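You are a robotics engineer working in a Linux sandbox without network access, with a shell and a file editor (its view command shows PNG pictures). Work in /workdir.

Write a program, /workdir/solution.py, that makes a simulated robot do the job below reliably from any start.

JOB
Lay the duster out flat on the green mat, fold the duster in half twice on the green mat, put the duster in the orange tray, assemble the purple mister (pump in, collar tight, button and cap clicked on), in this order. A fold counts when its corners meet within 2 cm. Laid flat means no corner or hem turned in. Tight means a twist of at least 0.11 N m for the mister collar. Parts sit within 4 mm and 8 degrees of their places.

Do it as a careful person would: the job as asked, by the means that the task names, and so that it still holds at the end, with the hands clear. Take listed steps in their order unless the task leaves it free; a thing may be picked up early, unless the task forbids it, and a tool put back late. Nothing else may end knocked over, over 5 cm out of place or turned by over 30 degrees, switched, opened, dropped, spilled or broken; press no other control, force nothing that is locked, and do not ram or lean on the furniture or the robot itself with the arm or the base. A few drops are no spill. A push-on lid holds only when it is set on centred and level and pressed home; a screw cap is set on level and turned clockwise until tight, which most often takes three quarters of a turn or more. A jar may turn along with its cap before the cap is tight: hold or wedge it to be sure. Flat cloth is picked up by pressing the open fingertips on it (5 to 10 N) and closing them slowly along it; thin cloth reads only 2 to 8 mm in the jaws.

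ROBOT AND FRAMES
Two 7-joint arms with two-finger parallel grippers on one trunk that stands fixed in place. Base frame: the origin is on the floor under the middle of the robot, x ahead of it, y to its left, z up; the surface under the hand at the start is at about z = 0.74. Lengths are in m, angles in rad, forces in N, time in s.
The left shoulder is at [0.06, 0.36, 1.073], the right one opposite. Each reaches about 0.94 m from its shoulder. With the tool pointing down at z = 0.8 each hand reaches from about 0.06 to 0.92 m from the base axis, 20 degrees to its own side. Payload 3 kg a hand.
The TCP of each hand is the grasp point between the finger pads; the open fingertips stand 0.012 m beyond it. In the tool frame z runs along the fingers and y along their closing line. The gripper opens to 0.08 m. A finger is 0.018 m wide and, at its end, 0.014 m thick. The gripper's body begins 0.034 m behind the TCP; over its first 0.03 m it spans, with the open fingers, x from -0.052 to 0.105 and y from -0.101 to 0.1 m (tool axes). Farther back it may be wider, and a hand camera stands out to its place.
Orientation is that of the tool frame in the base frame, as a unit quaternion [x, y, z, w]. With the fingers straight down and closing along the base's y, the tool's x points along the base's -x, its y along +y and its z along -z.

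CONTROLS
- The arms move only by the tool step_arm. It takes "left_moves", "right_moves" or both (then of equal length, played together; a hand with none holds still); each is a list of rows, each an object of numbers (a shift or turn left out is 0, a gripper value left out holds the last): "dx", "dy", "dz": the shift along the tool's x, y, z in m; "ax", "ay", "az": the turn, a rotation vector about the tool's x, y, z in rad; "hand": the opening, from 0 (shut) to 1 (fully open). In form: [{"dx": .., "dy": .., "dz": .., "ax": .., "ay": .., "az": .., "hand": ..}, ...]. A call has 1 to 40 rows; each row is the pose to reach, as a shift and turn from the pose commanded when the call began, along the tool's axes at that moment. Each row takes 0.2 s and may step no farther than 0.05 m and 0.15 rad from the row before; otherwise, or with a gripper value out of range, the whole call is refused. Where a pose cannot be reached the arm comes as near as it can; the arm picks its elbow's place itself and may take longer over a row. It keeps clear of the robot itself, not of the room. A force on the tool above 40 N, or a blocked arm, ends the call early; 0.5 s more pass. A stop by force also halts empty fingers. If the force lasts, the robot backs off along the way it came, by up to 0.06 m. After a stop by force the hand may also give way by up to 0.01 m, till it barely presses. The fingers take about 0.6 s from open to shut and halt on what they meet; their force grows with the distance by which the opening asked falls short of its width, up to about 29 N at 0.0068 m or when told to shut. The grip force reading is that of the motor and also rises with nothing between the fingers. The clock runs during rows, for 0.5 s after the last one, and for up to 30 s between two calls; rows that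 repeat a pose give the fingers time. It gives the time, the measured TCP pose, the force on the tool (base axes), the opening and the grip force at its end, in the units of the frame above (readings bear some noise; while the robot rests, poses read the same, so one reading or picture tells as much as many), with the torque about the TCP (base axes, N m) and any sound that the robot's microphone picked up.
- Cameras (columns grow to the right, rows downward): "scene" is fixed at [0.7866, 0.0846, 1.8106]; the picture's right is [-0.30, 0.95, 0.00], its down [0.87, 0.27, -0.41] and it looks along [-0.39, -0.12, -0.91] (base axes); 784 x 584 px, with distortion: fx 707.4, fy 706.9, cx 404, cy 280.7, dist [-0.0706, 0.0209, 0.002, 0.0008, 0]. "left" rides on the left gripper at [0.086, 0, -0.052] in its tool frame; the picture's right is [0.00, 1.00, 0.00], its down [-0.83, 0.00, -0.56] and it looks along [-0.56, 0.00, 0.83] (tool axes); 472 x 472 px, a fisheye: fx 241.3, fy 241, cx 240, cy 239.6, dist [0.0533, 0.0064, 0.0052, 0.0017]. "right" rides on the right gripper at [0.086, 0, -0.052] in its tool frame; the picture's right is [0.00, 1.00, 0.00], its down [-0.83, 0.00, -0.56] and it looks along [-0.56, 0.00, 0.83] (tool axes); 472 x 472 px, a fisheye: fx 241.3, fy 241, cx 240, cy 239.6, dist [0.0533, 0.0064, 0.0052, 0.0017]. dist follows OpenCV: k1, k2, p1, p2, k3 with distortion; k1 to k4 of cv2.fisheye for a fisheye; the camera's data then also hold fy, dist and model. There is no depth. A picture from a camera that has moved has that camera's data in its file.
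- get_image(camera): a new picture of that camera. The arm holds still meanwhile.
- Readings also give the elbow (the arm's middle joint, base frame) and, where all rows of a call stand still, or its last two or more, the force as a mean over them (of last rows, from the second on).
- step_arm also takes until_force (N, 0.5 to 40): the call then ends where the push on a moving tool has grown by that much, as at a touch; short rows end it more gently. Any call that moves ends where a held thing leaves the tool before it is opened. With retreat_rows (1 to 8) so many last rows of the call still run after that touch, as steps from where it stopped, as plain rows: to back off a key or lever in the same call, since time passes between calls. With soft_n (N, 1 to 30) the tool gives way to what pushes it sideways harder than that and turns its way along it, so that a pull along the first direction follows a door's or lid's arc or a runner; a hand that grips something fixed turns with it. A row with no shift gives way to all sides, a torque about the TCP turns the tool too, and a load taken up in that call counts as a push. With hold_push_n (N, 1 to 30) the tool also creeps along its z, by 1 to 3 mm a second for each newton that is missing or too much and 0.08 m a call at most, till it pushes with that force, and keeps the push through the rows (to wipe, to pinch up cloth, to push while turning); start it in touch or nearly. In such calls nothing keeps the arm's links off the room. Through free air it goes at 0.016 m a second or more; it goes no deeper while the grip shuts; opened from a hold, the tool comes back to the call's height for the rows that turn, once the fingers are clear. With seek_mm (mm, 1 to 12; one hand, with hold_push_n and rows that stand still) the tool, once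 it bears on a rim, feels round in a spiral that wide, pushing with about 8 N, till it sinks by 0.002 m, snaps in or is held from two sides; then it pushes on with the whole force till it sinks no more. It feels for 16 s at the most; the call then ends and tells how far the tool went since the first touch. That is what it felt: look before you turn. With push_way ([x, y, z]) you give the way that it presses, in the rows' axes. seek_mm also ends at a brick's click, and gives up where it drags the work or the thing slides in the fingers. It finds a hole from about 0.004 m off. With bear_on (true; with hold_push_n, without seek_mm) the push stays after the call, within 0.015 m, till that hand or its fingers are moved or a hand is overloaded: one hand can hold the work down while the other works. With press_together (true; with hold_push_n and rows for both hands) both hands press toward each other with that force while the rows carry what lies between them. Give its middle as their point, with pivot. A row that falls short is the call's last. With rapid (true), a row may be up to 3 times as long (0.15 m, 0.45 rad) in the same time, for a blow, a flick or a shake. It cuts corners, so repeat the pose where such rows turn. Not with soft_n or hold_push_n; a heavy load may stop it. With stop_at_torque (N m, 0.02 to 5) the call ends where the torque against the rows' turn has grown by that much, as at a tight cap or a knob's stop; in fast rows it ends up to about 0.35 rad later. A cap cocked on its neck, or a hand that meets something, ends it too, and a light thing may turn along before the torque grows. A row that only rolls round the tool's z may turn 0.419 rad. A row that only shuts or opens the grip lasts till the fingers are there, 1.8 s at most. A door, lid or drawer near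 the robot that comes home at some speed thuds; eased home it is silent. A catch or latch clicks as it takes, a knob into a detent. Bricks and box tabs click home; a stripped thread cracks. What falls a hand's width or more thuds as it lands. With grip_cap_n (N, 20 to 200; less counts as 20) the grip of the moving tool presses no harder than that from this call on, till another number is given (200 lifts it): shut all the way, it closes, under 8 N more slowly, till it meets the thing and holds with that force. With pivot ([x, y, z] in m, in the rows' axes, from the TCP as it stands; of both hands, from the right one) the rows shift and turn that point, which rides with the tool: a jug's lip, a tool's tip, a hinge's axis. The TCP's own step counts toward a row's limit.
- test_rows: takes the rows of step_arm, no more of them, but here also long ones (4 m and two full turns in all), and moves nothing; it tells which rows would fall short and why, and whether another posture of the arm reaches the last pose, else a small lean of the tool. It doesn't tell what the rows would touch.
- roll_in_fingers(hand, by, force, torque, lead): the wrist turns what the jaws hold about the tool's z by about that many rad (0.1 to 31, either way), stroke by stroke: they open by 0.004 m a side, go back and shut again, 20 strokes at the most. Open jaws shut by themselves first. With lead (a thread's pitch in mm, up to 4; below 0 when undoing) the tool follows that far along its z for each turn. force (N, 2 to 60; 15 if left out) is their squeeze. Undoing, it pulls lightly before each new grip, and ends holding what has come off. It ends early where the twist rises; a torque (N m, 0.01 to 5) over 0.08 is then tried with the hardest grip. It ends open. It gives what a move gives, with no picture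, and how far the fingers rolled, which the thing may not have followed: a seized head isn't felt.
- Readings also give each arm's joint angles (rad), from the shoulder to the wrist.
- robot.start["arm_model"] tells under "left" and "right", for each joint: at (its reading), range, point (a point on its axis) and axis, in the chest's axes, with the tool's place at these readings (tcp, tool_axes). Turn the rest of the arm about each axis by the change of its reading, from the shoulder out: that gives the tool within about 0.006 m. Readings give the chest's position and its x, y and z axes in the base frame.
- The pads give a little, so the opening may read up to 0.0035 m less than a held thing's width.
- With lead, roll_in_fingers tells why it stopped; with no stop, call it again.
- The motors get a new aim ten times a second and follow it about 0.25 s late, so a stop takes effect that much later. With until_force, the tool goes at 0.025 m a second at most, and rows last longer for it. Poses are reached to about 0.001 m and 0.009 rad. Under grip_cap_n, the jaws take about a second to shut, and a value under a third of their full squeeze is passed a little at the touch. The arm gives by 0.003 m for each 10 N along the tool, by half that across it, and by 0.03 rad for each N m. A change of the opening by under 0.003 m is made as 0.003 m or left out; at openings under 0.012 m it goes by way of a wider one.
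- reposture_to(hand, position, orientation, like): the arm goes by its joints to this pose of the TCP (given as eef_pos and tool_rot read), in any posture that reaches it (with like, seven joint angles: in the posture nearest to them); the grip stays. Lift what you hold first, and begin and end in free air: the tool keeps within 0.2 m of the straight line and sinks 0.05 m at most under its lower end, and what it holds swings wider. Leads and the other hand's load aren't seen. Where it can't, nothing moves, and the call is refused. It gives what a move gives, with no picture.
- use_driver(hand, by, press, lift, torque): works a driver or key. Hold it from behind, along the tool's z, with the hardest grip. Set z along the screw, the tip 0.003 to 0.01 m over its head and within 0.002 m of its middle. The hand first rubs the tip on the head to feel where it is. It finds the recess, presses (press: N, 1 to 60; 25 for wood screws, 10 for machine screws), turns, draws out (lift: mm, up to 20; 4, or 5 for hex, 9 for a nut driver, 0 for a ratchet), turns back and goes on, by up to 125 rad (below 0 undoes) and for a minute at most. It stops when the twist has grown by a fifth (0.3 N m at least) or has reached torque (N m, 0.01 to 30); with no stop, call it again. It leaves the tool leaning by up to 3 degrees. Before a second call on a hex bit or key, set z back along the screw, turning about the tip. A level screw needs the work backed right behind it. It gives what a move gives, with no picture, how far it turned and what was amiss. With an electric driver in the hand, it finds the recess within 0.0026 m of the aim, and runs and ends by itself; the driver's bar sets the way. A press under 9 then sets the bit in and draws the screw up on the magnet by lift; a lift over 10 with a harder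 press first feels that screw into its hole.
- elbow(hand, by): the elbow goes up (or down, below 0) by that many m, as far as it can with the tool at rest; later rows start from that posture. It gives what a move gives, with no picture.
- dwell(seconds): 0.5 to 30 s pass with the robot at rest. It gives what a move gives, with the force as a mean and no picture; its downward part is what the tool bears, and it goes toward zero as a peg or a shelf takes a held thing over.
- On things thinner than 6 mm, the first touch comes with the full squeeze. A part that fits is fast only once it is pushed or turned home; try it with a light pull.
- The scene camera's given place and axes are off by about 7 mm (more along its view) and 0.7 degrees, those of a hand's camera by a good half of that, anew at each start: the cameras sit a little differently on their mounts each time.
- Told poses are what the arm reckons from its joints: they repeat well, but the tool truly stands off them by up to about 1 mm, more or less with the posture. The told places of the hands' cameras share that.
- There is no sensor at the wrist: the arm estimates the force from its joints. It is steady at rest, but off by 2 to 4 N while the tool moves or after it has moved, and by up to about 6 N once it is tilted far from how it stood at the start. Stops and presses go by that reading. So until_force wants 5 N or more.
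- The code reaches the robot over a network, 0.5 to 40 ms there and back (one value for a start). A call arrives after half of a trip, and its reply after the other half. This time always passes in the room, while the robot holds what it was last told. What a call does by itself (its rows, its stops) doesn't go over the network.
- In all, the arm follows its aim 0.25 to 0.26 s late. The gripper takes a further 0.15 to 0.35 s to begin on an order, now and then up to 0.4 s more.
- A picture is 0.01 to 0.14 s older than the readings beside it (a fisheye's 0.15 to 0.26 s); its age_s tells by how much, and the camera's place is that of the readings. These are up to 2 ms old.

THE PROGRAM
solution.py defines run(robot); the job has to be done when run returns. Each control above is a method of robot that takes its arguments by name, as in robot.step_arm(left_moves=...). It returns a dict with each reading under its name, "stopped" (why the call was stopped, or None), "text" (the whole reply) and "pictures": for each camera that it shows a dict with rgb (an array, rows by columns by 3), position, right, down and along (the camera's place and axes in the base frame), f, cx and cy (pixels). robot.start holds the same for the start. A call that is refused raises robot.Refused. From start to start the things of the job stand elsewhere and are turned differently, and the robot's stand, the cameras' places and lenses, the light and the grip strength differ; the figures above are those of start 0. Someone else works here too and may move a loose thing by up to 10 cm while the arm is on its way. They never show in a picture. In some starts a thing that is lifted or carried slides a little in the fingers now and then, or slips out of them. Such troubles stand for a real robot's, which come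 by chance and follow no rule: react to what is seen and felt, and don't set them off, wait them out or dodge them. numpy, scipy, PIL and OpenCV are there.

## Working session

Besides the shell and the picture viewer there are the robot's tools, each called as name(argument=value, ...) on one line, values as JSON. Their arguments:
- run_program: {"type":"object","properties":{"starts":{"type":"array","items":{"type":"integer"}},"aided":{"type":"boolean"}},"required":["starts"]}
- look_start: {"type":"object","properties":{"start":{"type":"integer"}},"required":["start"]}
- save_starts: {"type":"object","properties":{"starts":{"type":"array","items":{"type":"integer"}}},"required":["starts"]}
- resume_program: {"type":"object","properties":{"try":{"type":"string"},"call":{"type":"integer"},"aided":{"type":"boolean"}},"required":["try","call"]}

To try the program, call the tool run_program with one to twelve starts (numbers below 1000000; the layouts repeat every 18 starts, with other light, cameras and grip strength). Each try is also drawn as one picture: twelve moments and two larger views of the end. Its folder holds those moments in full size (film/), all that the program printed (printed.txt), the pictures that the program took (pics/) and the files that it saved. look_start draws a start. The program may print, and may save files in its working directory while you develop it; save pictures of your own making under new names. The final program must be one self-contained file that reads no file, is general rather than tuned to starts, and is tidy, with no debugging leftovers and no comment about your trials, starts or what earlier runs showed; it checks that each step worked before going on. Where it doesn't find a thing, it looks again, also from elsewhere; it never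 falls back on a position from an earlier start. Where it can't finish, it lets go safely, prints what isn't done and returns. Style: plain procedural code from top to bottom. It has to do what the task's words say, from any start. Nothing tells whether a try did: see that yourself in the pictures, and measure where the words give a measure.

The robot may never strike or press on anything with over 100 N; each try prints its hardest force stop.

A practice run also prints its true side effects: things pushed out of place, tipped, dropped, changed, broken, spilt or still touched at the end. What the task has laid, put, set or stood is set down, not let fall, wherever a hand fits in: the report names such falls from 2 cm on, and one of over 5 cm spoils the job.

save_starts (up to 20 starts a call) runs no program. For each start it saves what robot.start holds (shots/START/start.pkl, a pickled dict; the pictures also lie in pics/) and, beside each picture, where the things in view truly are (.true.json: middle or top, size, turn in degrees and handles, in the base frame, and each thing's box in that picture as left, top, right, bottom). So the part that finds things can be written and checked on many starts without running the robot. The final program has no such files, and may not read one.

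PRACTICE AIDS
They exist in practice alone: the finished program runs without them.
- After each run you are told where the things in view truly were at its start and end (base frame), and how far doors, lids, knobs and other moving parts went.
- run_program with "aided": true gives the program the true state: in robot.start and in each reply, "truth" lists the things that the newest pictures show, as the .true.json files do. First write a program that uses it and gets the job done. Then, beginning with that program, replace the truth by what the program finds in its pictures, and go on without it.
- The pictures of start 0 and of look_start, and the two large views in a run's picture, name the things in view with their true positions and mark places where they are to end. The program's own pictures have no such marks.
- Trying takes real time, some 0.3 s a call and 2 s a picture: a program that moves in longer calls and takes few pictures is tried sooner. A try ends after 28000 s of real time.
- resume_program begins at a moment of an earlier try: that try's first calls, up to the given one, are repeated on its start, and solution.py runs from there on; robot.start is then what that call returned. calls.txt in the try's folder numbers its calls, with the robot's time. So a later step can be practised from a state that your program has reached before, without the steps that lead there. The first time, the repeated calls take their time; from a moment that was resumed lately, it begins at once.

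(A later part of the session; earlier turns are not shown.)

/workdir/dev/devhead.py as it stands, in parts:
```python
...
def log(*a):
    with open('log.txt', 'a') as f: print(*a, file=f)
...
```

```bash
cd /workdir; cut -c1-260 runs/100_start78/log.txt; ls runs/100_start78/*.pkl | wc -l
```

```text
#1 t=225.8 (4s) reposture_to n0 {'hand': 'left', 'position': [0.4888403232988008, 0.21248398632237572, 0.98], 'like': [0.35876637864441696, -0.13296535627865516, -0.0007329830969024116, 2.471328246687818, -0.12452795215121834, 0.8443862679935239, -1.1061584671
#2 t=227.8 (3s) reposture_to n0 {'hand': 'right', 'position': [0.49461417969411703, -0.05219736115407744, 0.98], 'like': [0.6366675281240218, 0.09419663762727024, 0.000512627324348864, 2.1881042523045804, -0.10284181287056782, 0.9194842167062284, -0.8904362378
#3 t=229.1 (2s)  n4  L [0.4872, 0.2121, 0.797] [-1.55, 0.09, 0.01] F[0.1, -1.8, -1.7] w0.0445 J[0.3, 0.3, 0.0, 2.5, -0.3, 0.4, -1.0] R [0.4951, -0.0516, 0.7976] [1.59, -0.09, -0.0] F[0.8, -0.6, -0.4] w0.0454 J[0.6, 0.5, -0.0, 2.2, -0.2, 0.5, -0.8] | stops so f
#4 t=230.0 (1s)  n1  L [0.4897, 0.2124, 0.7689] [-1.55, 0.11, 0.0] F[-0.5, 0.6, -3.2] w0.0445 J[0.4, 0.4, -0.0, 2.5, -0.3, 0.3, -0.9] R [0.4948, -0.0516, 0.769] [1.59, -0.1, 0.0] F[1.4, -1.6, 0.6] w0.0454 J[0.6, 0.5, -0.0, 2.2, -0.2, 0.5, -0.8] | stops so far:
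#5 t=231.4 (4s)  n4  L [0.4888, 0.2121, 0.7578] [-1.55, 0.1, -0.0] F[-1.0, 0.6, 1.9] w0.0445 J[0.4, 0.4, -0.0, 2.5, -0.3, 0.3, -0.9] R [0.4945, -0.0519, 0.7576] [1.59, -0.1, 0.0] F[-1.5, -3.5, 8.7] w0.0451 J[0.6, 0.6, -0.0, 2.2, -0.2, 0.4, -0.8] | stops so far
#6 t=233.9 (12s)  n1  L [0.4893, 0.2121, 0.7578] [-1.55, 0.1, 0.0] F[2.2, -2.3, 3.5] w0.0026 J[0.3, 0.4, -0.0, 2.5, -0.3, 0.3, -0.9] R [0.4954, -0.0518, 0.7576] [1.6, -0.1, -0.01] F[1.3, -1.4, 8.7] w0.0022 J[0.6, 0.6, -0.0, 2.2, -0.2, 0.4, -0.8] | stops so far
PINCH -0.002 [('left', 0.7578, 0.0026, 3.5), ('right', 0.7576, 0.0022, 8.7)]
#7 t=235.1 (6s)  n3  L [0.4887, 0.2123, 0.7801] [-1.55, 0.1, 0.0] F[0.9, -2.9, -1.5] w0.0026 J[0.4, 0.4, -0.0, 2.5, -0.3, 0.3, -1.0] R [0.4941, -0.0525, 0.7795] [1.6, -0.1, -0.0] F[0.9, 0.7, -0.8] w0.0022 J[0.6, 0.5, 0.0, 2.2, -0.2, 0.5, -0.8] | stops so far: 
#8 t=236.5 (8s)  n4  L [0.488, 0.2113, 0.9162] [-1.55, 0.1, 0.0] F[-0.9, -2.0, -2.5] w0.0026 J[0.3, -0.0, 0.0, 2.5, -0.2, 0.7, -1.1] R [0.4944, -0.0503, 0.9167] [1.59, -0.1, -0.0] F[0.0, -0.9, -0.7] w0.0022 J[0.6, 0.2, 0.0, 2.2, -0.1, 0.8, -0.9] | stops so far
#9 t=237.9 (6s)  n4 {'until_force': 5} L [0.4889, 0.2161, 0.9168] [-1.55, 0.1, -0.0] F[-0.9, -5.0, -0.1] w0.0026 J[0.3, -0.0, 0.0, 2.5, -0.1, 0.7, -1.1] R [0.4948, -0.0545, 0.917] [1.59, -0.1, -0.0] F[0.1, 3.0, -1.4] w0.0022 J[0.6, 0.2, 0.0, 2.2, -0.1, 0.8, -0
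TAUT 0.2617 0.2707 [-0.9, -5.0, -0.1] [0.1, 3.0, -1.4] 0.0026 0.0022
#10 t=240.6 (14s)  n11  L [0.3175, 0.0016, 0.8916] [-0.53, 0.04, 0.09] F[3.5, -2.4, -1.7] w0.0026 J[0.5, 0.0, 0.4, 2.5, 0.0, 0.7, 0.4] R [0.5504, -0.1336, 0.8904] [2.62, -0.06, -0.09] F[-0.5, 1.1, -2.1] w0.0022 J[0.4, 0.2, 0.1, 2.3, -0.2, 0.6, -2.0] | stops so
READY None 0.0026 0.0022 {'name': 'duster', 'centre': [0.433, -0.065, 0.817], 'corners': [[0.301, 0.001, 0.859], [0.557, -0.145, 0.778], [0.564, -0.125, 0.781], [0.343, 0.027, 0.762]], 'top_z': 0.89, 'own_corners': [[0.561, -0.13, 0.745], [0.559, -0.138, 0.745
#11 t=243.6 (18s)  n12  L [0.4098, 0.162, 0.7635] [-0.52, 0.05, 0.09] F[-0.6, -1.8, -1.0] w0.0026 J[0.3, 0.4, 0.1, 2.6, -0.2, 0.3, 0.1] R [0.6429, 0.0276, 0.7644] [2.62, -0.04, -0.09] F[-2.3, -1.2, 1.5] w0.0026 J[0.6, 0.9, 0.0, 1.6, -0.2, 0.6, -1.9] | stops so
LAID None 0.0026 0.0026 [-0.6, -1.8, -1.0] [-2.3, -1.2, 1.5] {'name': 'duster', 'centre': [0.496, 0.042, 0.747], 'corners': [[0.33, 0.056, 0.744], [0.586, -0.095, 0.748], [0.656, 0.021, 0.752], [0.4, 0.167, 0.751]], 'top_z': 0.763, 'own_corners': [[0.589, -0.0
#12 t=244.7 (6s)  n1  L [0.4098, 0.1629, 0.7625] [-0.52, 0.05, 0.09] F[-0.4, -1.4, -1.4] w0.0304 J[0.3, 0.4, 0.1, 2.6, -0.2, 0.3, 0.1] R [0.6427, 0.0277, 0.7635] [2.62, -0.04, -0.09] F[0.3, -1.1, -0.1] w0.0304 J[0.6, 0.9, 0.0, 1.6, -0.2, 0.6, -1.9] | stops so 
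#13 t=246.4 (4s)  n2  L [0.4097, 0.162, 0.8432] [-0.52, 0.05, 0.09] F[0.0, -0.6, -0.9] w0.0304 J[0.3, 0.1, 0.2, 2.7, -0.1, 0.5, 0.0] R [0.6435, 0.0276, 0.843] [2.62, -0.05, -0.09] F[1.5, 0.0, 0.2] w0.0304 J[0.5, 0.7, 0.1, 1.6, -0.2, 0.8, -1.9] | stops so far: 
#14 t=247.8 (2s)  n1  L [0.4097, 0.1619, 0.8432] [-0.52, 0.05, 0.09] F[0.1, -0.6, -0.9] w0.0 J[0.3, 0.1, 0.2, 2.7, -0.1, 0.5, 0.0] R [0.644, 0.0279, 0.8432] [2.62, -0.05, -0.09] F[1.5, 0.1, 0.8] w0.0 J[0.5, 0.7, 0.1, 1.6, -0.2, 0.8, -1.9] | stops so far: 4, th
#15 t=248.9 (1s)  n1  L [0.4097, 0.1619, 0.8432] [-0.52, 0.05, 0.09] F[0.0, -0.7, -0.9] w0.0301 J[0.3, 0.1, 0.2, 2.7, -0.1, 0.5, 0.0] R [0.644, 0.0279, 0.8432] [2.62, -0.05, -0.09] F[1.6, 0.0, 0.9] w0.0301 J[0.5, 0.7, 0.1, 1.6, -0.2, 0.8, -1.9] | stops so far:
#16 t=249.8 (1s)  n2  R [0.6434, 0.0286, 0.9795] [2.62, -0.04, -0.09] F[1.5, -0.8, 1.0] w0.0301 J[0.5, 0.5, 0.1, 1.6, -0.2, 1.0, -1.9] | stops so far: 4, the hardest at 40 N
#17 t=253.4 (5s) reposture_to n0 {'hand': 'right', 'position': [0.4, -0.35156311511153615, 1.08], 'like': [0.03044684356633206, -0.6703555886355845, -0.006045150766675521, 2.6703339942550626, -0.004022417146148491, 1.1411229827832465, 0.027439554884066138], 'o
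#18 t=254.1 (1s)  n1  R [0.4005, -0.3516, 1.0794] [-0.0, -0.0, 0.01] F[1.8, 0.3, -0.7] w0.0301 J[0.0, -0.7, 0.0, 2.7, -0.0, 1.1, 0.0] | stops so far: 4, the hardest at 40 N
#19 t=255.1 (1s)  n2  L [0.4096, 0.162, 0.9802] [-0.52, 0.05, 0.08] F[-0.5, -0.7, -5.4] w0.0301 J[0.3, -0.3, 0.3, 2.6, 0.1, 0.9, -0.1] | stops so far: 4, the hardest at 40 N
#20 t=257.2 (3s) reposture_to n0 {'hand': 'left', 'position': [0.5342151891470144, 0.06843688488846386, 1.058614850873306], 'like': [0.48595901669950625, 0.2544499906348169, -0.0003390513299541981, 1.7271571496423932, 0.18289914539114013, 1.5184947050778754, 0
#21 t=258.7 (3s)  n2  L [0.5342, 0.0685, 1.0587] [-0.0, 0.0, 0.4] F[-0.5, -0.1, -2.6] w0.08 J[0.4, 0.3, 0.1, 1.7, 0.2, 1.5, 0.4] | stops so far: 4, the hardest at 40 N
#22 image left -> p001
LOOK 1 flat? call 22 t 258.7 0.519 [(305, 3), (155, 3), (308, 4), (150, 5)] {'name': 'duster', 'centre': [0.495, 0.043, 0.747], 'corners': [[0.329, 0.056, 0.744], [0.585, -0.093, 0.747], [0.658, 0.032, 0.758], [0.406, 0.173, 0.76]], 'top_z': 0.76, 'own_corners
RESULT fold1 1 call 22 t 258.7 True [ 7.  7. 29. 29.] True
HEM 0.298 1.05 {'left': array([-0.107,  0.022]), 'right': array([ 0.122, -0.111])}
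#23 t=261.0 (3s) reposture_to n0 {'hand': 'left', 'position': [0.3677536974628161, 0.08993688488846388, 0.98], 'like': [0.7128590509617597, -0.23296319788151457, 0.0013042863116413791, 2.5642440426642126, 0.024037129508707313, 0.9088065225968309, 0.17274987808
#24 t=264.6 (4s) reposture_to n0 {'hand': 'right', 'position': [0.5967536974628161, -0.04306311511153613, 0.98], 'like': [0.5504423148053258, 0.2955438817671678, 0.0013080597416115839, 1.9310915817314076, -0.11586786711273261, 0.870579582402667, -1.99127790186
#25 t=265.9 (1s)  n4  L [0.3675, 0.0897, 0.797] [-0.52, 0.05, 0.09] F[-0.8, -2.3, -1.3] w0.056 J[0.7, 0.2, 0.0, 2.6, 0.0, 0.4, 0.2] R [0.5967, -0.0433, 0.7975] [2.61, -0.05, -0.09] F[1.3, -0.5, 0.8] w0.056 J[0.5, 0.6, 0.0, 2.0, -0.2, 0.5, -1.9] | stops so far:
#26 t=266.9 (2s)  n1  L [0.367, 0.0902, 0.7688] [-0.53, 0.05, 0.09] F[1.2, -0.9, -2.3] w0.056 J[0.7, 0.3, 0.0, 2.6, 0.1, 0.3, 0.1] R [0.5964, -0.0427, 0.7693] [2.62, -0.05, -0.09] F[-0.1, -0.5, -0.2] w0.056 J[0.5, 0.7, 0.0, 1.9, -0.2, 0.5, -1.9] | stops so far
#27 t=268.2 (5s)  n4  L [0.3683, 0.0891, 0.7585] [-0.52, 0.05, 0.08] F[-0.4, -0.7, 1.2] w0.056 J[0.7, 0.4, -0.0, 2.6, 0.1, 0.3, 0.1] R [0.5972, -0.0423, 0.7584] [2.62, -0.05, -0.09] F[-3.0, -1.0, 8.4] w0.056 J[0.5, 0.7, 0.0, 1.9, -0.2, 0.5, -1.9] | stops so fa
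#28 t=273.8 (28s)  n1  L [0.3695, 0.0895, 0.7586] [-0.52, 0.05, 0.08] F[-0.5, -1.6, 4.1] w0.0026 J[0.7, 0.4, 0.0, 2.6, 0.1, 0.3, 0.1] R [0.5974, -0.0426, 0.7583] [2.62, -0.05, -0.09] F[-0.4, -2.0, 7.7] w0.0029 J[0.5, 0.7, 0.0, 1.9, -0.2, 0.5, -1.9] | stops so 
PINCH -0.002 [('left', 0.7586, 0.0026, 4.1), ('right', 0.7583, 0.0029, 7.7)]
#29 t=275.1 (7s)  n3  L [0.3687, 0.0896, 0.8748] [-0.52, 0.05, 0.09] F[-1.9, -0.1, -2.1] w0.0026 J[0.7, 0.0, -0.0, 2.6, 0.0, 0.6, 0.2] R [0.5971, -0.0434, 0.8743] [2.62, -0.05, -0.09] F[-0.1, -1.3, 1.1] w0.0029 J[0.5, 0.5, 0.0, 2.0, -0.2, 0.7, -2.0] | stops so
#30 t=279.0 (16s)  n17  L [0.6756, 0.214, 1.0005] [-1.57, 0.1, -0.0] F[-0.3, 0.1, -1.4] w0.0026 J[0.5, 0.3, -0.3, 1.8, 0.0, 1.0, -1.3] R [0.6758, -0.0382, 0.9999] [1.57, -0.1, -0.0] F[0.2, 1.0, -0.8] w0.0029 J[0.6, 0.6, -0.1, 1.5, -0.0, 1.2, -1.1] | stops so f
READY None 0.0026 0.0029 {'name': 'duster', 'centre': [0.678, 0.087, 0.897], 'corners': [[0.667, 0.232, 0.965], [0.667, -0.062, 0.765], [0.678, -0.06, 0.825], [0.675, 0.23, 0.988]], 'top_z': 1.011, 'own_corners': [[0.667, -0.062, 0.765], [0.666, -0.053, 0.966]
#31 t=280.4 (5s)  n4 {'until_force': 5} L [0.6759, 0.2242, 1.0] [-1.57, 0.1, -0.0] F[-0.1, -2.5, -2.5] w0.0026 J[0.5, 0.3, -0.3, 1.8, 0.0, 1.0, -1.3] R [0.6754, -0.0485, 0.9994] [1.57, -0.1, 0.0] F[0.3, 3.6, 0.4] w0.0029 J[0.6, 0.5, -0.1, 1.5, -0.0, 1.2, -1.1]
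TAUT 0.2522 0.2727 [-0.1, -2.5, -2.5] [0.3, 3.6, 0.4] 0.0026 0.0029
#32 t=283.5 (14s)  n12  L [0.3745, 0.2241, 0.8015] [-1.57, 0.1, -0.0] F[-0.2, -2.8, -2.7] w0.0026 J[0.6, 0.1, -0.2, 2.9, -0.3, 0.2, -0.9] R [0.3756, -0.0456, 0.8022] [1.57, -0.1, 0.0] F[0.6, -0.5, 1.0] w0.0029 J[0.8, 0.3, -0.0, 2.5, -0.2, 0.4, -0.6] | stops so
LAID None 0.0026 0.0029 [-0.2, -2.8, -2.7] [0.6, -0.5, 1.0] {'name': 'duster', 'centre': [0.454, 0.088, 0.761], 'corners': [[0.367, 0.24, 0.767], [0.368, -0.057, 0.767], [0.587, -0.06, 0.744], [0.586, 0.229, 0.75]], 'top_z': 0.812, 'own_corners': [[0.587, -0.0
#33 t=285.2 (7s)  n6  L [0.4154, 0.224, 0.7645] [-1.57, 0.1, -0.0] F[-0.1, -2.1, -2.4] w0.0026 J[0.5, 0.3, -0.2, 2.7, -0.3, 0.2, -0.9] R [0.4156, -0.0462, 0.7656] [1.57, -0.1, 0.0] F[0.7, 0.2, -1.1] w0.0029 J[0.8, 0.4, -0.0, 2.4, -0.2, 0.4, -0.7] | stops so fa
#34 t=286.4 (4s)  n1  L [0.4153, 0.2241, 0.7644] [-1.57, 0.1, -0.0] F[0.1, -1.8, -2.7] w0.0298 J[0.5, 0.3, -0.2, 2.7, -0.3, 0.2, -0.9] R [0.4157, -0.0464, 0.7655] [1.57, -0.1, 0.0] F[1.0, -0.2, -1.2] w0.0298 J[0.8, 0.4, -0.0, 2.4, -0.2, 0.4, -0.7] | stops so f
#35 t=288.1 (4s)  n2  L [0.4159, 0.2236, 0.8449] [-1.57, 0.1, -0.0] F[-0.2, -1.5, -1.4] w0.0298 J[0.5, 0.0, -0.1, 2.8, -0.2, 0.4, -1.0] R [0.4158, -0.0456, 0.8456] [1.57, -0.1, 0.0] F[1.8, 0.3, -0.2] w0.0298 J[0.8, 0.2, -0.0, 2.4, -0.1, 0.5, -0.7] | stops so f
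#36 t=290.2 (2s)  n1  L [0.4159, 0.2244, 0.845] [-1.57, 0.1, -0.0] F[0.7, -2.0, -1.2] w0.0 J[0.5, 0.0, -0.1, 2.8, -0.2, 0.4, -1.0] R [0.4159, -0.0457, 0.8455] [1.57, -0.1, 0.0] F[1.9, 0.1, -0.2] w0.0 J[0.8, 0.2, -0.0, 2.4, -0.1, 0.5, -0.7] | stops so far: 4, t
#37 t=291.3 (3s)  n1  L [0.4149, 0.224, 0.8449] [-1.57, 0.1, -0.0] F[1.2, -0.4, -0.9] w0.0301 J[0.5, 0.0, -0.1, 2.8, -0.2, 0.4, -1.0] R [0.4158, -0.0456, 0.8456] [1.57, -0.1, 0.0] F[1.7, 0.3, -0.2] w0.0301 J[0.8, 0.2, -0.0, 2.4, -0.1, 0.5, -0.7] | stops so far
#38 t=292.4 (2s)  n2  R [0.4156, -0.0457, 0.9799] [1.57, -0.1, 0.0] F[1.1, -0.4, -1.0] w0.0301 J[0.7, -0.1, 0.0, 2.4, -0.1, 0.9, -0.8] | stops so far: 4, the hardest at 40 N
#39 t=294.4 (2s) reposture_to n0 {'hand': 'right', 'position': [0.4, -0.35156311511153615, 1.08], 'like': [0.03149391236399198, -0.6678995019380853, -0.0059917122699882745, 2.6688489120211294, -0.0042897037006975345, 1.1406604298211247, 0.028534413874519732], 
#40 t=295.1 (1s)  n1  R [0.4004, -0.3512, 1.0803] [0.0, -0.01, 0.0] F[0.0, 0.6, 0.7] w0.0301 J[0.0, -0.7, -0.0, 2.7, -0.0, 1.1, 0.0] | stops so far: 4, the hardest at 40 N
#41 t=296.1 (1s)  n2  L [0.4157, 0.2244, 0.9797] [-1.57, 0.1, -0.0] F[1.4, 0.1, -2.7] w0.0301 J[0.6, -0.4, -0.2, 2.7, -0.2, 0.8, -1.0] | stops so far: 4, the hardest at 40 N
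#42 t=298.8 (3s) reposture_to n0 {'hand': 'left', 'position': [0.5342151891470144, 0.06843688488846386, 1.058614850873306], 'like': [0.4858861593896984, 0.2539093237136297, -0.0003386898847382973, 1.72780367935969, 0.18291482149020485, 1.5182728893505355, 0.44
#43 t=300.2 (2s)  n2  L [0.5338, 0.0684, 1.0586] [0.0, 0.0, 0.4] F[0.3, -0.8, -2.6] w0.0797 J[0.5, 0.3, 0.0, 1.7, 0.2, 1.5, 0.4] | stops so far: 4, the hardest at 40 N
#44 image left -> p002
LOOK 2 flat? call 44 t 300.2 0.683 [(202, 4), (296, 3), (202, 9), (313, 2)] {'name': 'duster', 'centre': [0.467, 0.087, 0.745], 'corners': [[0.392, 0.237, 0.744], [0.393, -0.061, 0.747], [0.587, -0.06, 0.744], [0.586, 0.229, 0.75]], 'top_z': 0.756, 'own_corner
STROKES tug 0.098 {'left': (array([ 0.4 ,  0.23,  0.76, -1.57,  0.25,  0.  ]), array([-0.102, -0.011])), 'right': (array([ 0.4 , -0.05,  0.76,  1.77, -0.1 , -0.02]), array([-0.101, -0.005]))}
#45 t=301.8 (2s)  n1  L [0.5339, 0.0684, 1.0586] [0.0, 0.0, 0.4] F[0.3, -0.9, -2.6] w0.0 J[0.5, 0.3, 0.0, 1.7, 0.2, 1.5, 0.4] R [0.4004, -0.3513, 1.0803] [0.0, -0.01, 0.0] F[-0.6, -0.5, 1.1] w0.0 J[0.0, -0.7, -0.0, 2.7, -0.0, 1.1, 0.0] | stops so far: 4, the h
#46 t=304.2 (3s) reposture_to n0 {'hand': 'left', 'position': [0.401803263721355, 0.2325993241265666, 0.9], 'like': [0.4233564202558092, -0.16410563016148236, -0.004063351484683544, 2.7523139039325293, -0.3628992052871719, 0.6908977339970929, -0.85048288070944
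#47 t=306.4 (3s) reposture_to n0 {'hand': 'right', 'position': [0.4013697558058542, -0.05075154807044847, 0.9], 'like': [0.7513205726584992, 0.0585115382411246, 0.0010021899129350796, 2.4896590904181615, -0.14132561326555812, 0.6503469812196205, -0.90749872116
#48 t=308.1 (3s)  n2  L [0.4016, 0.2318, 0.7871] [-1.57, 0.25, 0.0] F[-1.2, -3.7, -2.1] w0.0 J[0.4, 0.2, -0.0, 2.7, -0.6, 0.4, -0.6] R [0.4002, -0.0498, 0.7876] [1.77, -0.1, -0.02] F[0.1, -1.7, 0.2] w0.0 J[0.7, 0.4, -0.0, 2.5, -0.2, 0.4, -0.8] | stops so far: 
#49 t=309.0 (2s)  n1  L [0.4027, 0.2334, 0.7679] [-1.57, 0.25, -0.0] F[1.0, -1.5, -1.1] w0.0 J[0.4, 0.3, -0.1, 2.7, -0.7, 0.3, -0.5] R [0.4017, -0.0514, 0.7662] [1.78, -0.1, -0.02] F[-0.4, -1.4, -0.6] w0.0 J[0.7, 0.4, -0.0, 2.5, -0.2, 0.3, -0.8] | stops so far
#50 t=310.4 (5s)  n4  L [0.4021, 0.2329, 0.7603] [-1.57, 0.25, 0.0] F[-1.0, 2.1, 13.4] w0.0 J[0.4, 0.3, -0.1, 2.7, -0.7, 0.3, -0.5] R [0.4014, -0.0504, 0.7591] [1.77, -0.1, -0.02] F[-2.1, -3.9, 5.6] w0.0 J[0.8, 0.4, -0.0, 2.4, -0.3, 0.3, -0.8] | stops so far: 
#51 t=313.3 (13s)  n12  L [0.304, 0.2196, 0.7586] [-1.56, 0.24, -0.01] F[12.1, -1.1, 18.2] w0.0 J[0.6, 0.2, -0.1, 2.9, -0.9, 0.2, -0.2] R [0.3032, -0.054, 0.7575] [1.77, -0.09, -0.03] F[7.6, 0.7, 10.7] w0.0 J[0.9, 0.4, -0.1, 2.7, -0.3, 0.2, -0.6] | stops so fa
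TUGGED {'left': array([-0.102, -0.011]), 'right': array([-0.101, -0.005])} [[12.1, -1.1, 18.2], [7.6, 0.7, 10.7]] {'name': 'duster', 'centre': [0.444, 0.086, 0.746], 'corners': [[0.297, 0.221, 0.743], [0.296, -0.057, 0.743], [0.587, -0.06, 0.744], [0.586, 0.22
#52 t=314.3 (3s)  n2  L [0.3, 0.2206, 0.8322] [-1.57, 0.25, 0.01] F[1.7, -1.4, -2.5] w0.0 J[0.6, -0.1, 0.0, 3.0, -0.5, 0.5, -0.6] R [0.3012, -0.0552, 0.8321] [1.77, -0.09, -0.02] F[0.7, 0.6, 1.3] w0.0 J[0.9, 0.1, 0.0, 2.7, -0.2, 0.4, -0.7] | stops so far: 4, t
#53 t=316.0 (2s)  n2  R [0.3014, -0.0555, 0.9805] [1.77, -0.1, -0.02] F[0.7, -1.0, 1.3] w0.0 J[0.9, -0.3, 0.0, 2.7, -0.1, 0.9, -0.8] | stops so far: 4, the hardest at 40 N
#54 t=318.2 (3s) reposture_to n0 {'hand': 'right', 'position': [0.4, -0.35156311511153615, 1.08], 'like': [0.030737009374376817, -0.6689476483438832, -0.006019184242108281, 2.6695603257998335, -0.004099512949645018, 1.140791441276314, 0.02777927960056571], 'or
#55 t=318.9 (1s)  n1  R [0.4005, -0.3513, 1.0803] [-0.0, -0.0, -0.0] F[1.2, -1.8, -0.1] w0.0 J[0.0, -0.7, 0.0, 2.7, -0.0, 1.1, 0.0] | stops so far: 4, the hardest at 40 N
#56 t=319.9 (1s)  n2  L [0.2995, 0.2196, 0.9799] [-1.57, 0.25, 0.0] F[1.4, -1.1, -1.5] w0.0 J[0.7, -0.7, -0.1, 2.9, -0.3, 1.1, -0.8] | stops so far: 4, the hardest at 40 N
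#57 t=322.5 (3s) reposture_to n0 {'hand': 'left', 'position': [0.5342151891470144, 0.06843688488846386, 1.058614850873306], 'like': [0.4856324806082413, 0.2541127142610901, -0.0003390232632555432, 1.7276732736396923, 0.18295248111168175, 1.5182943977253365, 0.
#58 t=324.1 (1s)  n2  L [0.5336, 0.0676, 1.0584] [0.0, 0.0, 0.4] F[0.8, -1.3, -1.7] w0.08 J[0.5, 0.3, -0.0, 1.7, 0.2, 1.5, 0.4] | stops so far: 4, the hardest at 40 N
#59 image left -> p003
LOOK 3 flat? call 59 t 324.1 0.95 [(300, 5), (297, 2), (303, 10), (284, 35)] {'name': 'duster', 'centre': [0.443, 0.086, 0.746], 'corners': [[0.294, 0.221, 0.744], [0.297, -0.056, 0.747], [0.587, -0.06, 0.744], [0.585, 0.229, 0.75]], 'top_z': 0.765, 'own_corne
STROKES drag 0.009 {'left': (array([ 0.58,  0.22,  0.76, -1.56,  0.1 ,  0.  ]), array([ 0.061, -0.003])), 'right': (array([ 0.58, -0.05,  0.76,  1.58, -0.1 , -0.  ]), array([ 0.059, -0.009]))}
#60 t=326.0 (2s)  n1  L [0.5336, 0.0676, 1.0584] [0.0, 0.0, 0.4] F[0.7, -1.2, -1.8] w0.0 J[0.5, 0.3, -0.0, 1.7, 0.2, 1.5, 0.4] R [0.4005, -0.3512, 1.08] [0.0, -0.0, -0.0] F[2.0, -1.4, -0.6] w0.0 J[0.0, -0.7, 0.0, 2.7, -0.0, 1.1, 0.0] | stops so far: 4, the har
#61 t=328.9 (3s) reposture_to n0 {'hand': 'left', 'position': [0.5766117228956851, 0.22131130530358123, 0.9], 'like': [0.28139737941781956, 0.23046773224198516, -0.0006323319759544348, 2.249901921836404, -0.14978155955132993, 0.69543719336349, -1.1651564801619
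#62 t=332.1 (5s) reposture_to n0 {'hand': 'right', 'position': [0.5774575843706294, -0.050603748192381365, 0.9], 'like': [0.5550895501455473, 0.40535466526402075, 0.0007486120314256592, 1.9707410603498106, -0.11708645810697481, 0.8210883330404408, -0.940690639
#63 t=333.9 (2s)  n2  L [0.5767, 0.2214, 0.787] [-1.56, 0.1, 0.0] F[0.1, -0.5, -2.2] w0.0 J[0.3, 0.5, -0.0, 2.2, -0.2, 0.5, -1.1] R [0.5771, -0.0501, 0.7866] [1.58, -0.1, -0.0] F[1.6, -0.4, -0.6] w0.0 J[0.6, 0.6, -0.0, 2.0, -0.1, 0.6, -0.9] | stops so far: 4, 
#64 t=334.8 (2s)  n1  L [0.577, 0.2208, 0.7663] [-1.56, 0.1, -0.01] F[-0.4, -1.1, -2.8] w0.0 J[0.3, 0.5, -0.0, 2.2, -0.2, 0.4, -1.1] R [0.578, -0.0504, 0.7675] [1.58, -0.1, -0.0] F[2.2, -1.1, -1.3] w0.0 J[0.6, 0.7, -0.0, 1.9, -0.1, 0.6, -0.9] | stops so far: 4
#65 t=336.1 (4s)  n4  L [0.5769, 0.2216, 0.7579] [-1.56, 0.1, 0.0] F[0.7, -0.4, 2.5] w0.0 J[0.3, 0.6, -0.0, 2.2, -0.2, 0.4, -1.1] R [0.5776, -0.0507, 0.7578] [1.58, -0.1, -0.0] F[0.3, -1.4, 6.5] w0.0 J[0.6, 0.7, -0.0, 1.9, -0.2, 0.6, -0.9] | stops so far: 4, t
#66 t=337.9 (7s)  n8  L [0.6189, 0.2195, 0.7563] [-1.56, 0.1, 0.0] F[-0.2, -0.3, 1.8] w0.0 J[0.3, 0.6, -0.0, 2.1, -0.2, 0.5, -1.1] R [0.6172, -0.0562, 0.7584] [1.58, -0.1, -0.0] F[-0.1, 0.2, 0.7] w0.0 J[0.5, 0.8, -0.0, 1.8, -0.1, 0.6, -1.0] | stops so far: 5, 
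#67 t=338.9 (3s)  n3  L [0.6268, 0.2181, 0.7567] [-1.57, 0.1, 0.01] F[-0.3, -0.4, -2.6] w0.0 J[0.3, 0.7, 0.0, 2.0, -0.2, 0.5, -1.1] R [0.6247, -0.0567, 0.7585] [1.58, -0.1, 0.0] F[-0.9, -0.5, 0.4] w0.0 J[0.5, 0.8, -0.0, 1.8, -0.1, 0.6, -1.0] | stops so far: 6,
#68 t=340.0 (3s)  n3  L [0.6378, 0.2181, 0.7565] [-1.57, 0.1, 0.0] F[-0.2, -1.6, -0.7] w0.0 J[0.3, 0.7, -0.0, 2.0, -0.2, 0.5, -1.1] R [0.6353, -0.0587, 0.7574] [1.58, -0.09, 0.0] F[-2.7, 1.4, 6.9] w0.0 J[0.5, 0.8, -0.0, 1.7, -0.1, 0.7, -1.0] | stops so far: 6,
TUGGED {'left': array([ 0.061, -0.003]), 'right': array([ 0.059, -0.009])} [[-0.2, -1.6, -0.7], [-2.7, 1.4, 6.9]] {'name': 'duster', 'centre': [0.47, 0.075, 0.745], 'corners': [[0.316, 0.213, 0.744], [0.335, -0.078, 0.747], [0.631, -0.066, 0.744], [0.595, 0.22
#69 t=341.8 (3s)  n2  L [0.6378, 0.2184, 0.8357] [-1.57, 0.1, 0.0] F[0.2, -1.4, -1.7] w0.0 J[0.2, 0.5, 0.0, 2.0, -0.2, 0.7, -1.2] R [0.6363, -0.0595, 0.8341] [1.58, -0.1, 0.0] F[0.1, -2.4, -0.8] w0.0 J[0.5, 0.6, -0.0, 1.8, -0.1, 0.8, -1.0] | stops so far: 6, t
#70 t=342.9 (3s)  n2  R [0.6362, -0.0601, 0.9803] [1.58, -0.1, -0.0] F[2.2, -0.1, -2.1] w0.0 J[0.5, 0.4, 0.0, 1.7, -0.1, 1.1, -1.0] | stops so far: 6, the hardest at 40 N
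#71 t=345.4 (3s) reposture_to n0 {'hand': 'right', 'position': [0.4, -0.35156311511153615, 1.08], 'like': [0.030819145672265524, -0.6679684296899332, -0.006004163304198818, 2.668997425791335, -0.004081969213800081, 1.1404751450009314, 0.02776378813134705], 'or
#72 t=346.1 (1s)  n1  R [0.4001, -0.3519, 1.0795] [0.0, 0.0, -0.0] F[-0.3, -0.2, 0.4] w0.0 J[0.0, -0.7, -0.0, 2.7, -0.0, 1.1, 0.0] | stops so far: 6, the hardest at 40 N
#73 t=347.2 (2s)  n2  L [0.6377, 0.2188, 0.9802] [-1.56, 0.1, -0.0] F[1.0, -1.9, -0.6] w0.0 J[0.2, 0.3, 0.1, 2.0, -0.1, 0.9, -1.2] | stops so far: 6, the hardest at 40 N
#74 t=350.2 (4s) reposture_to n0 {'hand': 'left', 'position': [0.5342151891470144, 0.06843688488846386, 1.058614850873306], 'like': [0.48548482480842514, 0.2562875089503236, -0.0003406954055861719, 1.7252706763538124, 0.18302977729108552, 1.5190345480662781, 0
#75 t=351.7 (2s)  n2  L [0.5342, 0.0683, 1.0585] [0.0, 0.0, 0.4] F[0.8, -0.4, -1.9] w0.0797 J[0.4, 0.3, 0.1, 1.7, 0.2, 1.5, 0.5] | stops so far: 6, the hardest at 40 N
#76 image left -> p004
LOOK 4 flat? call 76 t 351.7 0.984 [(302, 3), (302, 3), (289, 2), (297, 3)] {'name': 'duster', 'centre': [0.469, 0.075, 0.745], 'corners': [[0.316, 0.213, 0.744], [0.335, -0.078, 0.747], [0.629, -0.064, 0.744], [0.595, 0.229, 0.75]], 'top_z': 0.755, 'own_corne
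STROKES tug 0.021 {'left': (array([ 0.33,  0.2 ,  0.76, -1.45,  0.1 ,  0.01]), array([-0.014, -0.016])), 'right': (array([ 0.34, -0.07,  0.76,  1.49, -0.1 ,  0.01]), array([ 0.001, -0.025]))}
RESULT flat True 4 call 76 t 351.7 0.96
5
```

```bash
cd /workdir && python3 - <<'EOF'
import re,ast,numpy as np,glob
np.set_printoptions(suppress=True,linewidth=200)
w=np.array([np.cos(np.pi/3),np.sin(np.pi/3)]); a=np.array([-w[1],w[0]])
for f in ['runs/100_start78/log.txt']+sorted(glob.glob('runs/095_start*/log.txt')):
    L=open(f).read().split('\n')
    for i,l in enumerate(L):
        if l.startswith('RESULT fold1'):
            out=[]
            for tag in ('READY','LAID'):
                js=[j for j in range(i) if L[j].startswith(tag)]
                j=js[-1]
                m=re.search(r"'own_corners': (\[\[.*?\]\])",L[j])
                h=re.search(r'L \[([^\]]*)\].* R \[([^\]]*)\]',L[j-1])
                if not m or not h: continue
                c=np.array(ast.literal_eval(m.group(1))); hl,hr=(np.array(ast.literal_eval('['+h.group(k)+']')) for k in (1,2)); mid=(hl+hr)/2
                rel=np.c_[(c[:,:2]-mid[:2])@w,(c[:,:2]-mid[:2])@a,c[:,2]-0.743]*1000
                if tag=='READY' or not out: pass
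                out.append(rel)
            if len(out)==2:
                o=np.lexsort((out[1][:,2],out[1][:,1]>0))
                print(f[5:16],l[7:60]); 
                for r in out: print('    ',r[o].round().astype(int).tolist())
EOF
```

```text
100_start78 fold1 1 call 22 t 258.7 True [ 7.  7. 29. 29.] True
     [[8, -142, 2], [0, -144, 2], [4, 151, 7], [19, 141, 22]]
     [[-128, -146, 1], [-135, -147, 5], [-132, 151, 1], [-104, 149, 1]]
095_start72 fold1 26 call 154 True [8. 8. 2. 2.]
     [[6, -147, 1], [-13, -140, 1], [-6, 146, 1], [-15, 145, 1]]
     [[-135, -150, 1], [-134, -144, 6], [-135, 147, 1], [-136, 145, 2]]
095_start72 fold1 67 call 431 True [10. 35. 35. 10.]
     [[17, -149, 16], [-13, -154, 5], [2, 142, 2], [-11, 143, 2]]
     [[-100, -138, 1], [-131, -154, 4], [-131, 143, 1], [-134, 141, 11]]
095_start73 fold1 70 call 494 True [5. 5. 2. 2.]
     [[18, -144, 5], [12, -136, 9], [5, 144, 3], [7, 149, 2]]
     [[-130, -150, 1], [-134, -146, 1], [-134, 147, 1], [-133, 149, 1]]
095_start74 fold1 33 call 244 False [18. 18. 27. 27.]
     [[8, -153, 1], [-11, -141, 3], [-5, 155, 13], [-18, 142, 1]]
     [[-128, -156, 2], [-130, -141, 11], [-119, 155, 1], [-142, 142, 1]]
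095_start74 fold1 57 call 480 True [23. 23.  8.  8.]
     [[7, -149, 5], [5, -144, 5], [-3, 152, 15], [-16, 142, 4]]
     [[-129, -153, 1], [-133, -146, 2], [-120, 152, 1], [-140, 142, 7]]
095_start78 fold1 29 call 182 True [ 5.  5. 48. 48.]
     [[2, -146, 6], [-22, -146, 17], [-10, 146, 4], [32, 135, 21]]
     [[-118, -150, 1], [-119, -152, 6], [-133, 145, 1], [-87, 137, 1]]
095_start79 fold1 84 call 604 True [5. 9. 9. 5.]
     [[1, -145, 1], [-4, -151, 1], [-6, 140, 4], [7, 146, 3]]
     [[-129, -149, 1], [-127, -154, 4], [-131, 139, 1], [-127, 146, 3]]
095_start81 fold1 60 call 485 True [ 6.  6. 13. 13.]
     [[8, -142, 1], [7, -146, 2], [14, 152, 14], [-6, 149, 6]]
     [[-127, -146, 1], [-132, -150, 1], [-118, 153, 1], [-131, 148, 5]]
095_start82 fold1 43 call 286 True [8. 9. 9. 8.]
     [[-6, -143, 6], [-7, -152, 3], [7, 148, 3], [-1, 142, 2]]
     [[-112, -154, 9], [-119, -158, 11], [-131, 142, 1], [-133, 138, 6]]
095_start84 fold1 64 call 489 False [21.  7.  7. 21.]
     [[0, -144, 1], [-17, -151, 14], [-16, 140, 19], [-28, 144, 5]]
     [[-125, -151, 1], [-118, -154, 5], [-115, 136, 6], [-130, 140, 20]]
095_start86 fold1 30 call 196 True [10. 10.  3.  3.]
     [[10, -147, 1], [-2, -151, 5], [10, 148, 1], [-6, 145, 3]]
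     [[-110, -160, 1], [-110, -163, 2], [-131, 137, 1], [-132, 133, 10]]
095_start87 fold1 32 call 202 True [ 6.  6. 28. 28.]
     [[13, -144, 1], [2, -149, 1], [-3, 149, 5], [10, 148, 14]]
     [[-131, -148, 1], [-134, -150, 6], [-130, 148, 1], [-106, 135, 1]]
095_start87 fold1 89 call 569 True [10. 10. 21. 21.]
     [[-4, -147, 4], [-8, -132, 12], [10, 146, 1], [1, 147, 1]]
     [[-129, -151, 5], [-122, -132, 10], [-134, 147, 1], [-135, 147, 11]]
095_start88 fold1 28 call 209 False [57. 57. 33. 33.]
     [[164, -11, 2], [-9, 169, 3], [19, 103, 1], [-14, 173, 6]]
     [[-9, -276, 3], [236, -120, 11], [-126, -76, 30], [120, 74, 11]]
095_start88 fold1 80 call 667 True [12. 12.  5.  5.]
     [[-11, -144, 3], [-12, -150, 4], [-3, 148, 5], [-26, 144, 8]]
     [[-131, -148, 1], [-130, -152, 2], [-132, 149, 1], [-133, 143, 11]]
```

```bash
cd /workdir && python3 - <<'EOF'
import re,ast,numpy as np,glob
np.set_printoptions(suppress=True,linewidth=200)
w=np.array([np.cos(np.pi/3),np.sin(np.pi/3)]); a=np.array([-w[1],w[0]])
def own(l): return np.array(ast.literal_eval(re.search(r"'own_corners': (\[\[.*?\]\])",l).group(1)))
def hands(l):
    h=re.search(r'L \[([^\]]*)\].* R \[([^\]]*)\]',l); return [np.array(ast.literal_eval('['+h.group(k)+']')) for k in (1,2)]
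for f in sorted(glob.glob('runs/09[45]_start*/log.txt')):
    L=open(f).read().split('\n')
    for i,l in enumerate(L):
        if l.startswith('RESULT fold1'):
          try:
            last=lambda tag,i=i:[j for j in range(i) if L[j].startswith(tag)][-1]
            c0=own(L[last('LOOK',last('RESULT flat'))]); p=hands(L[last('PINCH')-1]); c1=own(L[last('READY')]); c2=own(L[last('LAID')]); m2=sum(hands(L[last('LAID')-1]))/2; m1=sum(hands(L[last('READY')-1]))/2
            s=f[5:16]
            for k,side in enumerate((1,-1)):
                ids=[n for n in range(4) if (c0[n,1]-c0[:,1].mean())*side>0]; ids.sort(key=lambda n:c0[n,0])
                e=c0[ids[1],:2]-c0[ids[0],:2]; e/=np.linalg.norm(e)
                s+=f" | {'LR'[k]} off {((p[k][:2]-c0[ids,:2].mean(0))@e*1000):4.0f} z0 {(c0[ids,2]*1000-743).round()} hang {((c1[ids,:2]-m1[:2])@w*1000).round()} z {(c1[ids,2]*1000-743).round()} laid {((c2[ids,:2]-m2[:2])@w*1000).round()}"
            print(s)
          except Exception as ex: print(f,ex)
EOF
```

```text
095_start72 | L off   -0 z0 [1. 2.] hang [-15.  -6.] z [1. 1.] laid [-136. -135.] | R off    3 z0 [2. 3.] hang [-13.   6.] z [1. 1.] laid [-134. -135.]
095_start72 | L off    0 z0 [7. 5.] hang [-11.   2.] z [2. 2.] laid [-134. -131.] | R off    1 z0 [9. 5.] hang [-13.  17.] z [ 5. 16.] laid [-131. -100.]
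095_start73 | L off   -0 z0 [1. 1.] hang [5. 7.] z [3. 2.] laid [-134. -133.] | R off    1 z0 [1. 2.] hang [12. 18.] z [9. 5.] laid [-134. -130.]
095_start74 | L off   -6 z0 [1. 2.] hang [ -5. -18.] z [13.  1.] laid [-119. -142.] | R off   -1 z0 [6. 3.] hang [-11.   8.] z [3. 1.] laid [-130. -128.]
095_start74 | L off   -3 z0 [1. 1.] hang [ -3. -16.] z [15.  4.] laid [-120. -140.] | R off   -1 z0 [1. 6.] hang [5. 7.] z [5. 5.] laid [-133. -129.]
095_start78 | L off    1 z0 [1. 7.] hang [-10.  32.] z [ 4. 21.] laid [-133.  -87.] | R off    1 z0 [4. 1.] hang [-22.   2.] z [17.  6.] laid [-119. -118.]
095_start79 | L off    1 z0 [1. 4.] hang [-6.  7.] z [4. 3.] laid [-131. -127.] | R off    0 z0 [1. 7.] hang [-4.  1.] z [1. 1.] laid [-127. -129.]
095_start81 | L off    1 z0 [4. 5.] hang [-6. 14.] z [ 6. 14.] laid [-131. -118.] | R off    0 z0 [1. 1.] hang [7. 8.] z [2. 1.] laid [-132. -127.]
095_start82 | L off    1 z0 [5. 1.] hang [-1.  7.] z [2. 3.] laid [-133. -131.] | R off    1 z0 [1. 1.] hang [-7. -6.] z [3. 6.] laid [-119. -112.]
095_start84 | L off   -0 z0 [3. 1.] hang [-28. -16.] z [ 5. 19.] laid [-130. -115.] | R off   -3 z0 [3. 3.] hang [-17.  -0.] z [14.  1.] laid [-118. -125.]
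095_start86 | L off    1 z0 [9. 1.] hang [-6. 10.] z [3. 1.] laid [-132. -131.] | R off   -1 z0 [1. 1.] hang [-2. 10.] z [5. 1.] laid [-110. -110.]
095_start87 | L off    1 z0 [1. 6.] hang [-3. 10.] z [ 5. 14.] laid [-130. -106.] | R off    1 z0 [4. 1.] hang [ 2. 13.] z [1. 1.] laid [-134. -131.]
095_start87 | L off    3 z0 [3. 6.] hang [ 1. 10.] z [1. 1.] laid [-135. -134.] | R off   -5 z0 [8. 1.] hang [-8. -4.] z [12.  4.] laid [-122. -129.]
095_start88 | L off   -1 z0 [1. 6.] hang [-14.  -9.] z [6. 3.] laid [120. 236.] | R off    1 z0 [1. 3.] hang [ 19. 164.] z [1. 2.] laid [-126.   -9.]
runs/095_start88/log.txt 'NoneType' object has no attribute 'group'
```

```bash
cd /workdir && grep -n "MISTER_TIME\|DUSTER_TIME\|now\[\"time\"\]" src/*.py | cut -c1-200; sed -n 1,50p src/10_motion.py; sed -n '/^def assemble_mister/,$p' src/70_mister_move.py; cat dev/build.py
```

```text
src/50_cloth_move.py:11:DUSTER_TIME = 2700              # after this time no new attempt is begun
src/50_cloth_move.py:384:        if now["time"] > DUSTER_TIME:
src/50_cloth_move.py:683:    while now["time"] < DUSTER_TIME:
src/50_cloth_move.py:687:        log("RESULT flat", now["npic"], "call", now["calls"], "t", now["time"], truth("duster") and truth("duster")["lies_open"])  #dev
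src/50_cloth_move.py:691:            if corner and corner["gap"] < (0.0265 if now["time"] < 0.8 * DUSTER_TIME else 0.036):
src/70_mister_move.py:11:MISTER_TIME = 1100              # this long after the first look, no new attempt is begun
src/70_mister_move.py:450:        if now["time"] > deadline:
src/70_mister_move.py:472:    shots, deadline = look_round(board_middle()), now["time"] + MISTER_TIME
from contextlib import suppress

import cv2
import numpy as np
from scipy import ndimage
from scipy.optimize import least_squares
from scipy.spatial.transform import Rotation

cv2.setNumThreads(1)

TABLE = 0.74
TIP = 0.012                     # the fingertips stand this far beyond the TCP
FULL_OPEN = 0.08
HANDS = ("left", "right")
SIDE = {"left": 1.0, "right": -1.0}
SHOULDER = {"left": np.array([0.06, 0.36, 1.073]), "right": np.array([0.06, -0.36, 1.073])}
DOWN = np.diag([-1.0, 1.0, -1.0])
UP = np.array([0.0, 0.0, 1.0])

now = {}                        # the robot, its latest readings and what has been measured so far


# ---------------------------------------------------------------- poses
# A pose is [x, y, z, yaw, lean_x, lean_y]: the tool points down, is turned by yaw about the vertical
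# (its camera then lies toward yaw + pi) and is leaned by a level rotation vector.

def unit(v):
    v = np.asarray(v, float)
    return v / (np.linalg.norm(v) + 1e-12)


def heading(angle):
    return np.array([np.cos(angle), np.sin(angle)])


def bearing(v):
    return float(np.arctan2(v[1], v[0]))


def wrap(angle):
    return (angle + np.pi) % (2 * np.pi) - np.pi


def turned(vector):
    return Rotation.from_rotvec(vector).as_matrix()


def pose(xy, z, yaw, pitch=0.0, roll=0.0):
    """A positive pitch raises the hand's camera."""
    lean = pitch * heading(yaw + np.pi / 2) - roll * heading(yaw)
def assemble_mister():
    """Returns what isn't done, or None."""
    shots, deadline = look_round(board_middle()), now["time"] + MISTER_TIME
    for kind in SEQUENCE:
        shots = put_on(kind, shots, deadline)
        if shots is None:
            return "the mister's " + kind + " is not on"
        for tries_left in (1, 0) if kind == "collar" else ():
            twisted, shots = tighten(), look_round(board_middle())
            collar = on_bottle(shots, kind)
            if twisted and collar is not None and collar[2] < COLLAR_TIGHT + 0.004:
                break
            if not tries_left:
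                return "the mister's collar is not tight"
    return None
import sys, glob, re
final = '--final' in sys.argv
extra = [a for a in sys.argv[1:] if not a.startswith('--')]
s = ''.join(open(f).read() for f in sorted(glob.glob('/workdir/src/*.py')))
if final:
    s = ''.join(l for l in s.splitlines(True) if not l.rstrip().endswith('#dev'))
else:
    s = open('/workdir/dev/devhead.py').read() + s + ''.join(open(f).read() for f in extra)
s = s.rstrip() + '\n'
compile(s, 'solution.py', 'exec')
open('/workdir/solution.py', 'w').write(s)
print('built', len(s.splitlines()), 'lines')
```

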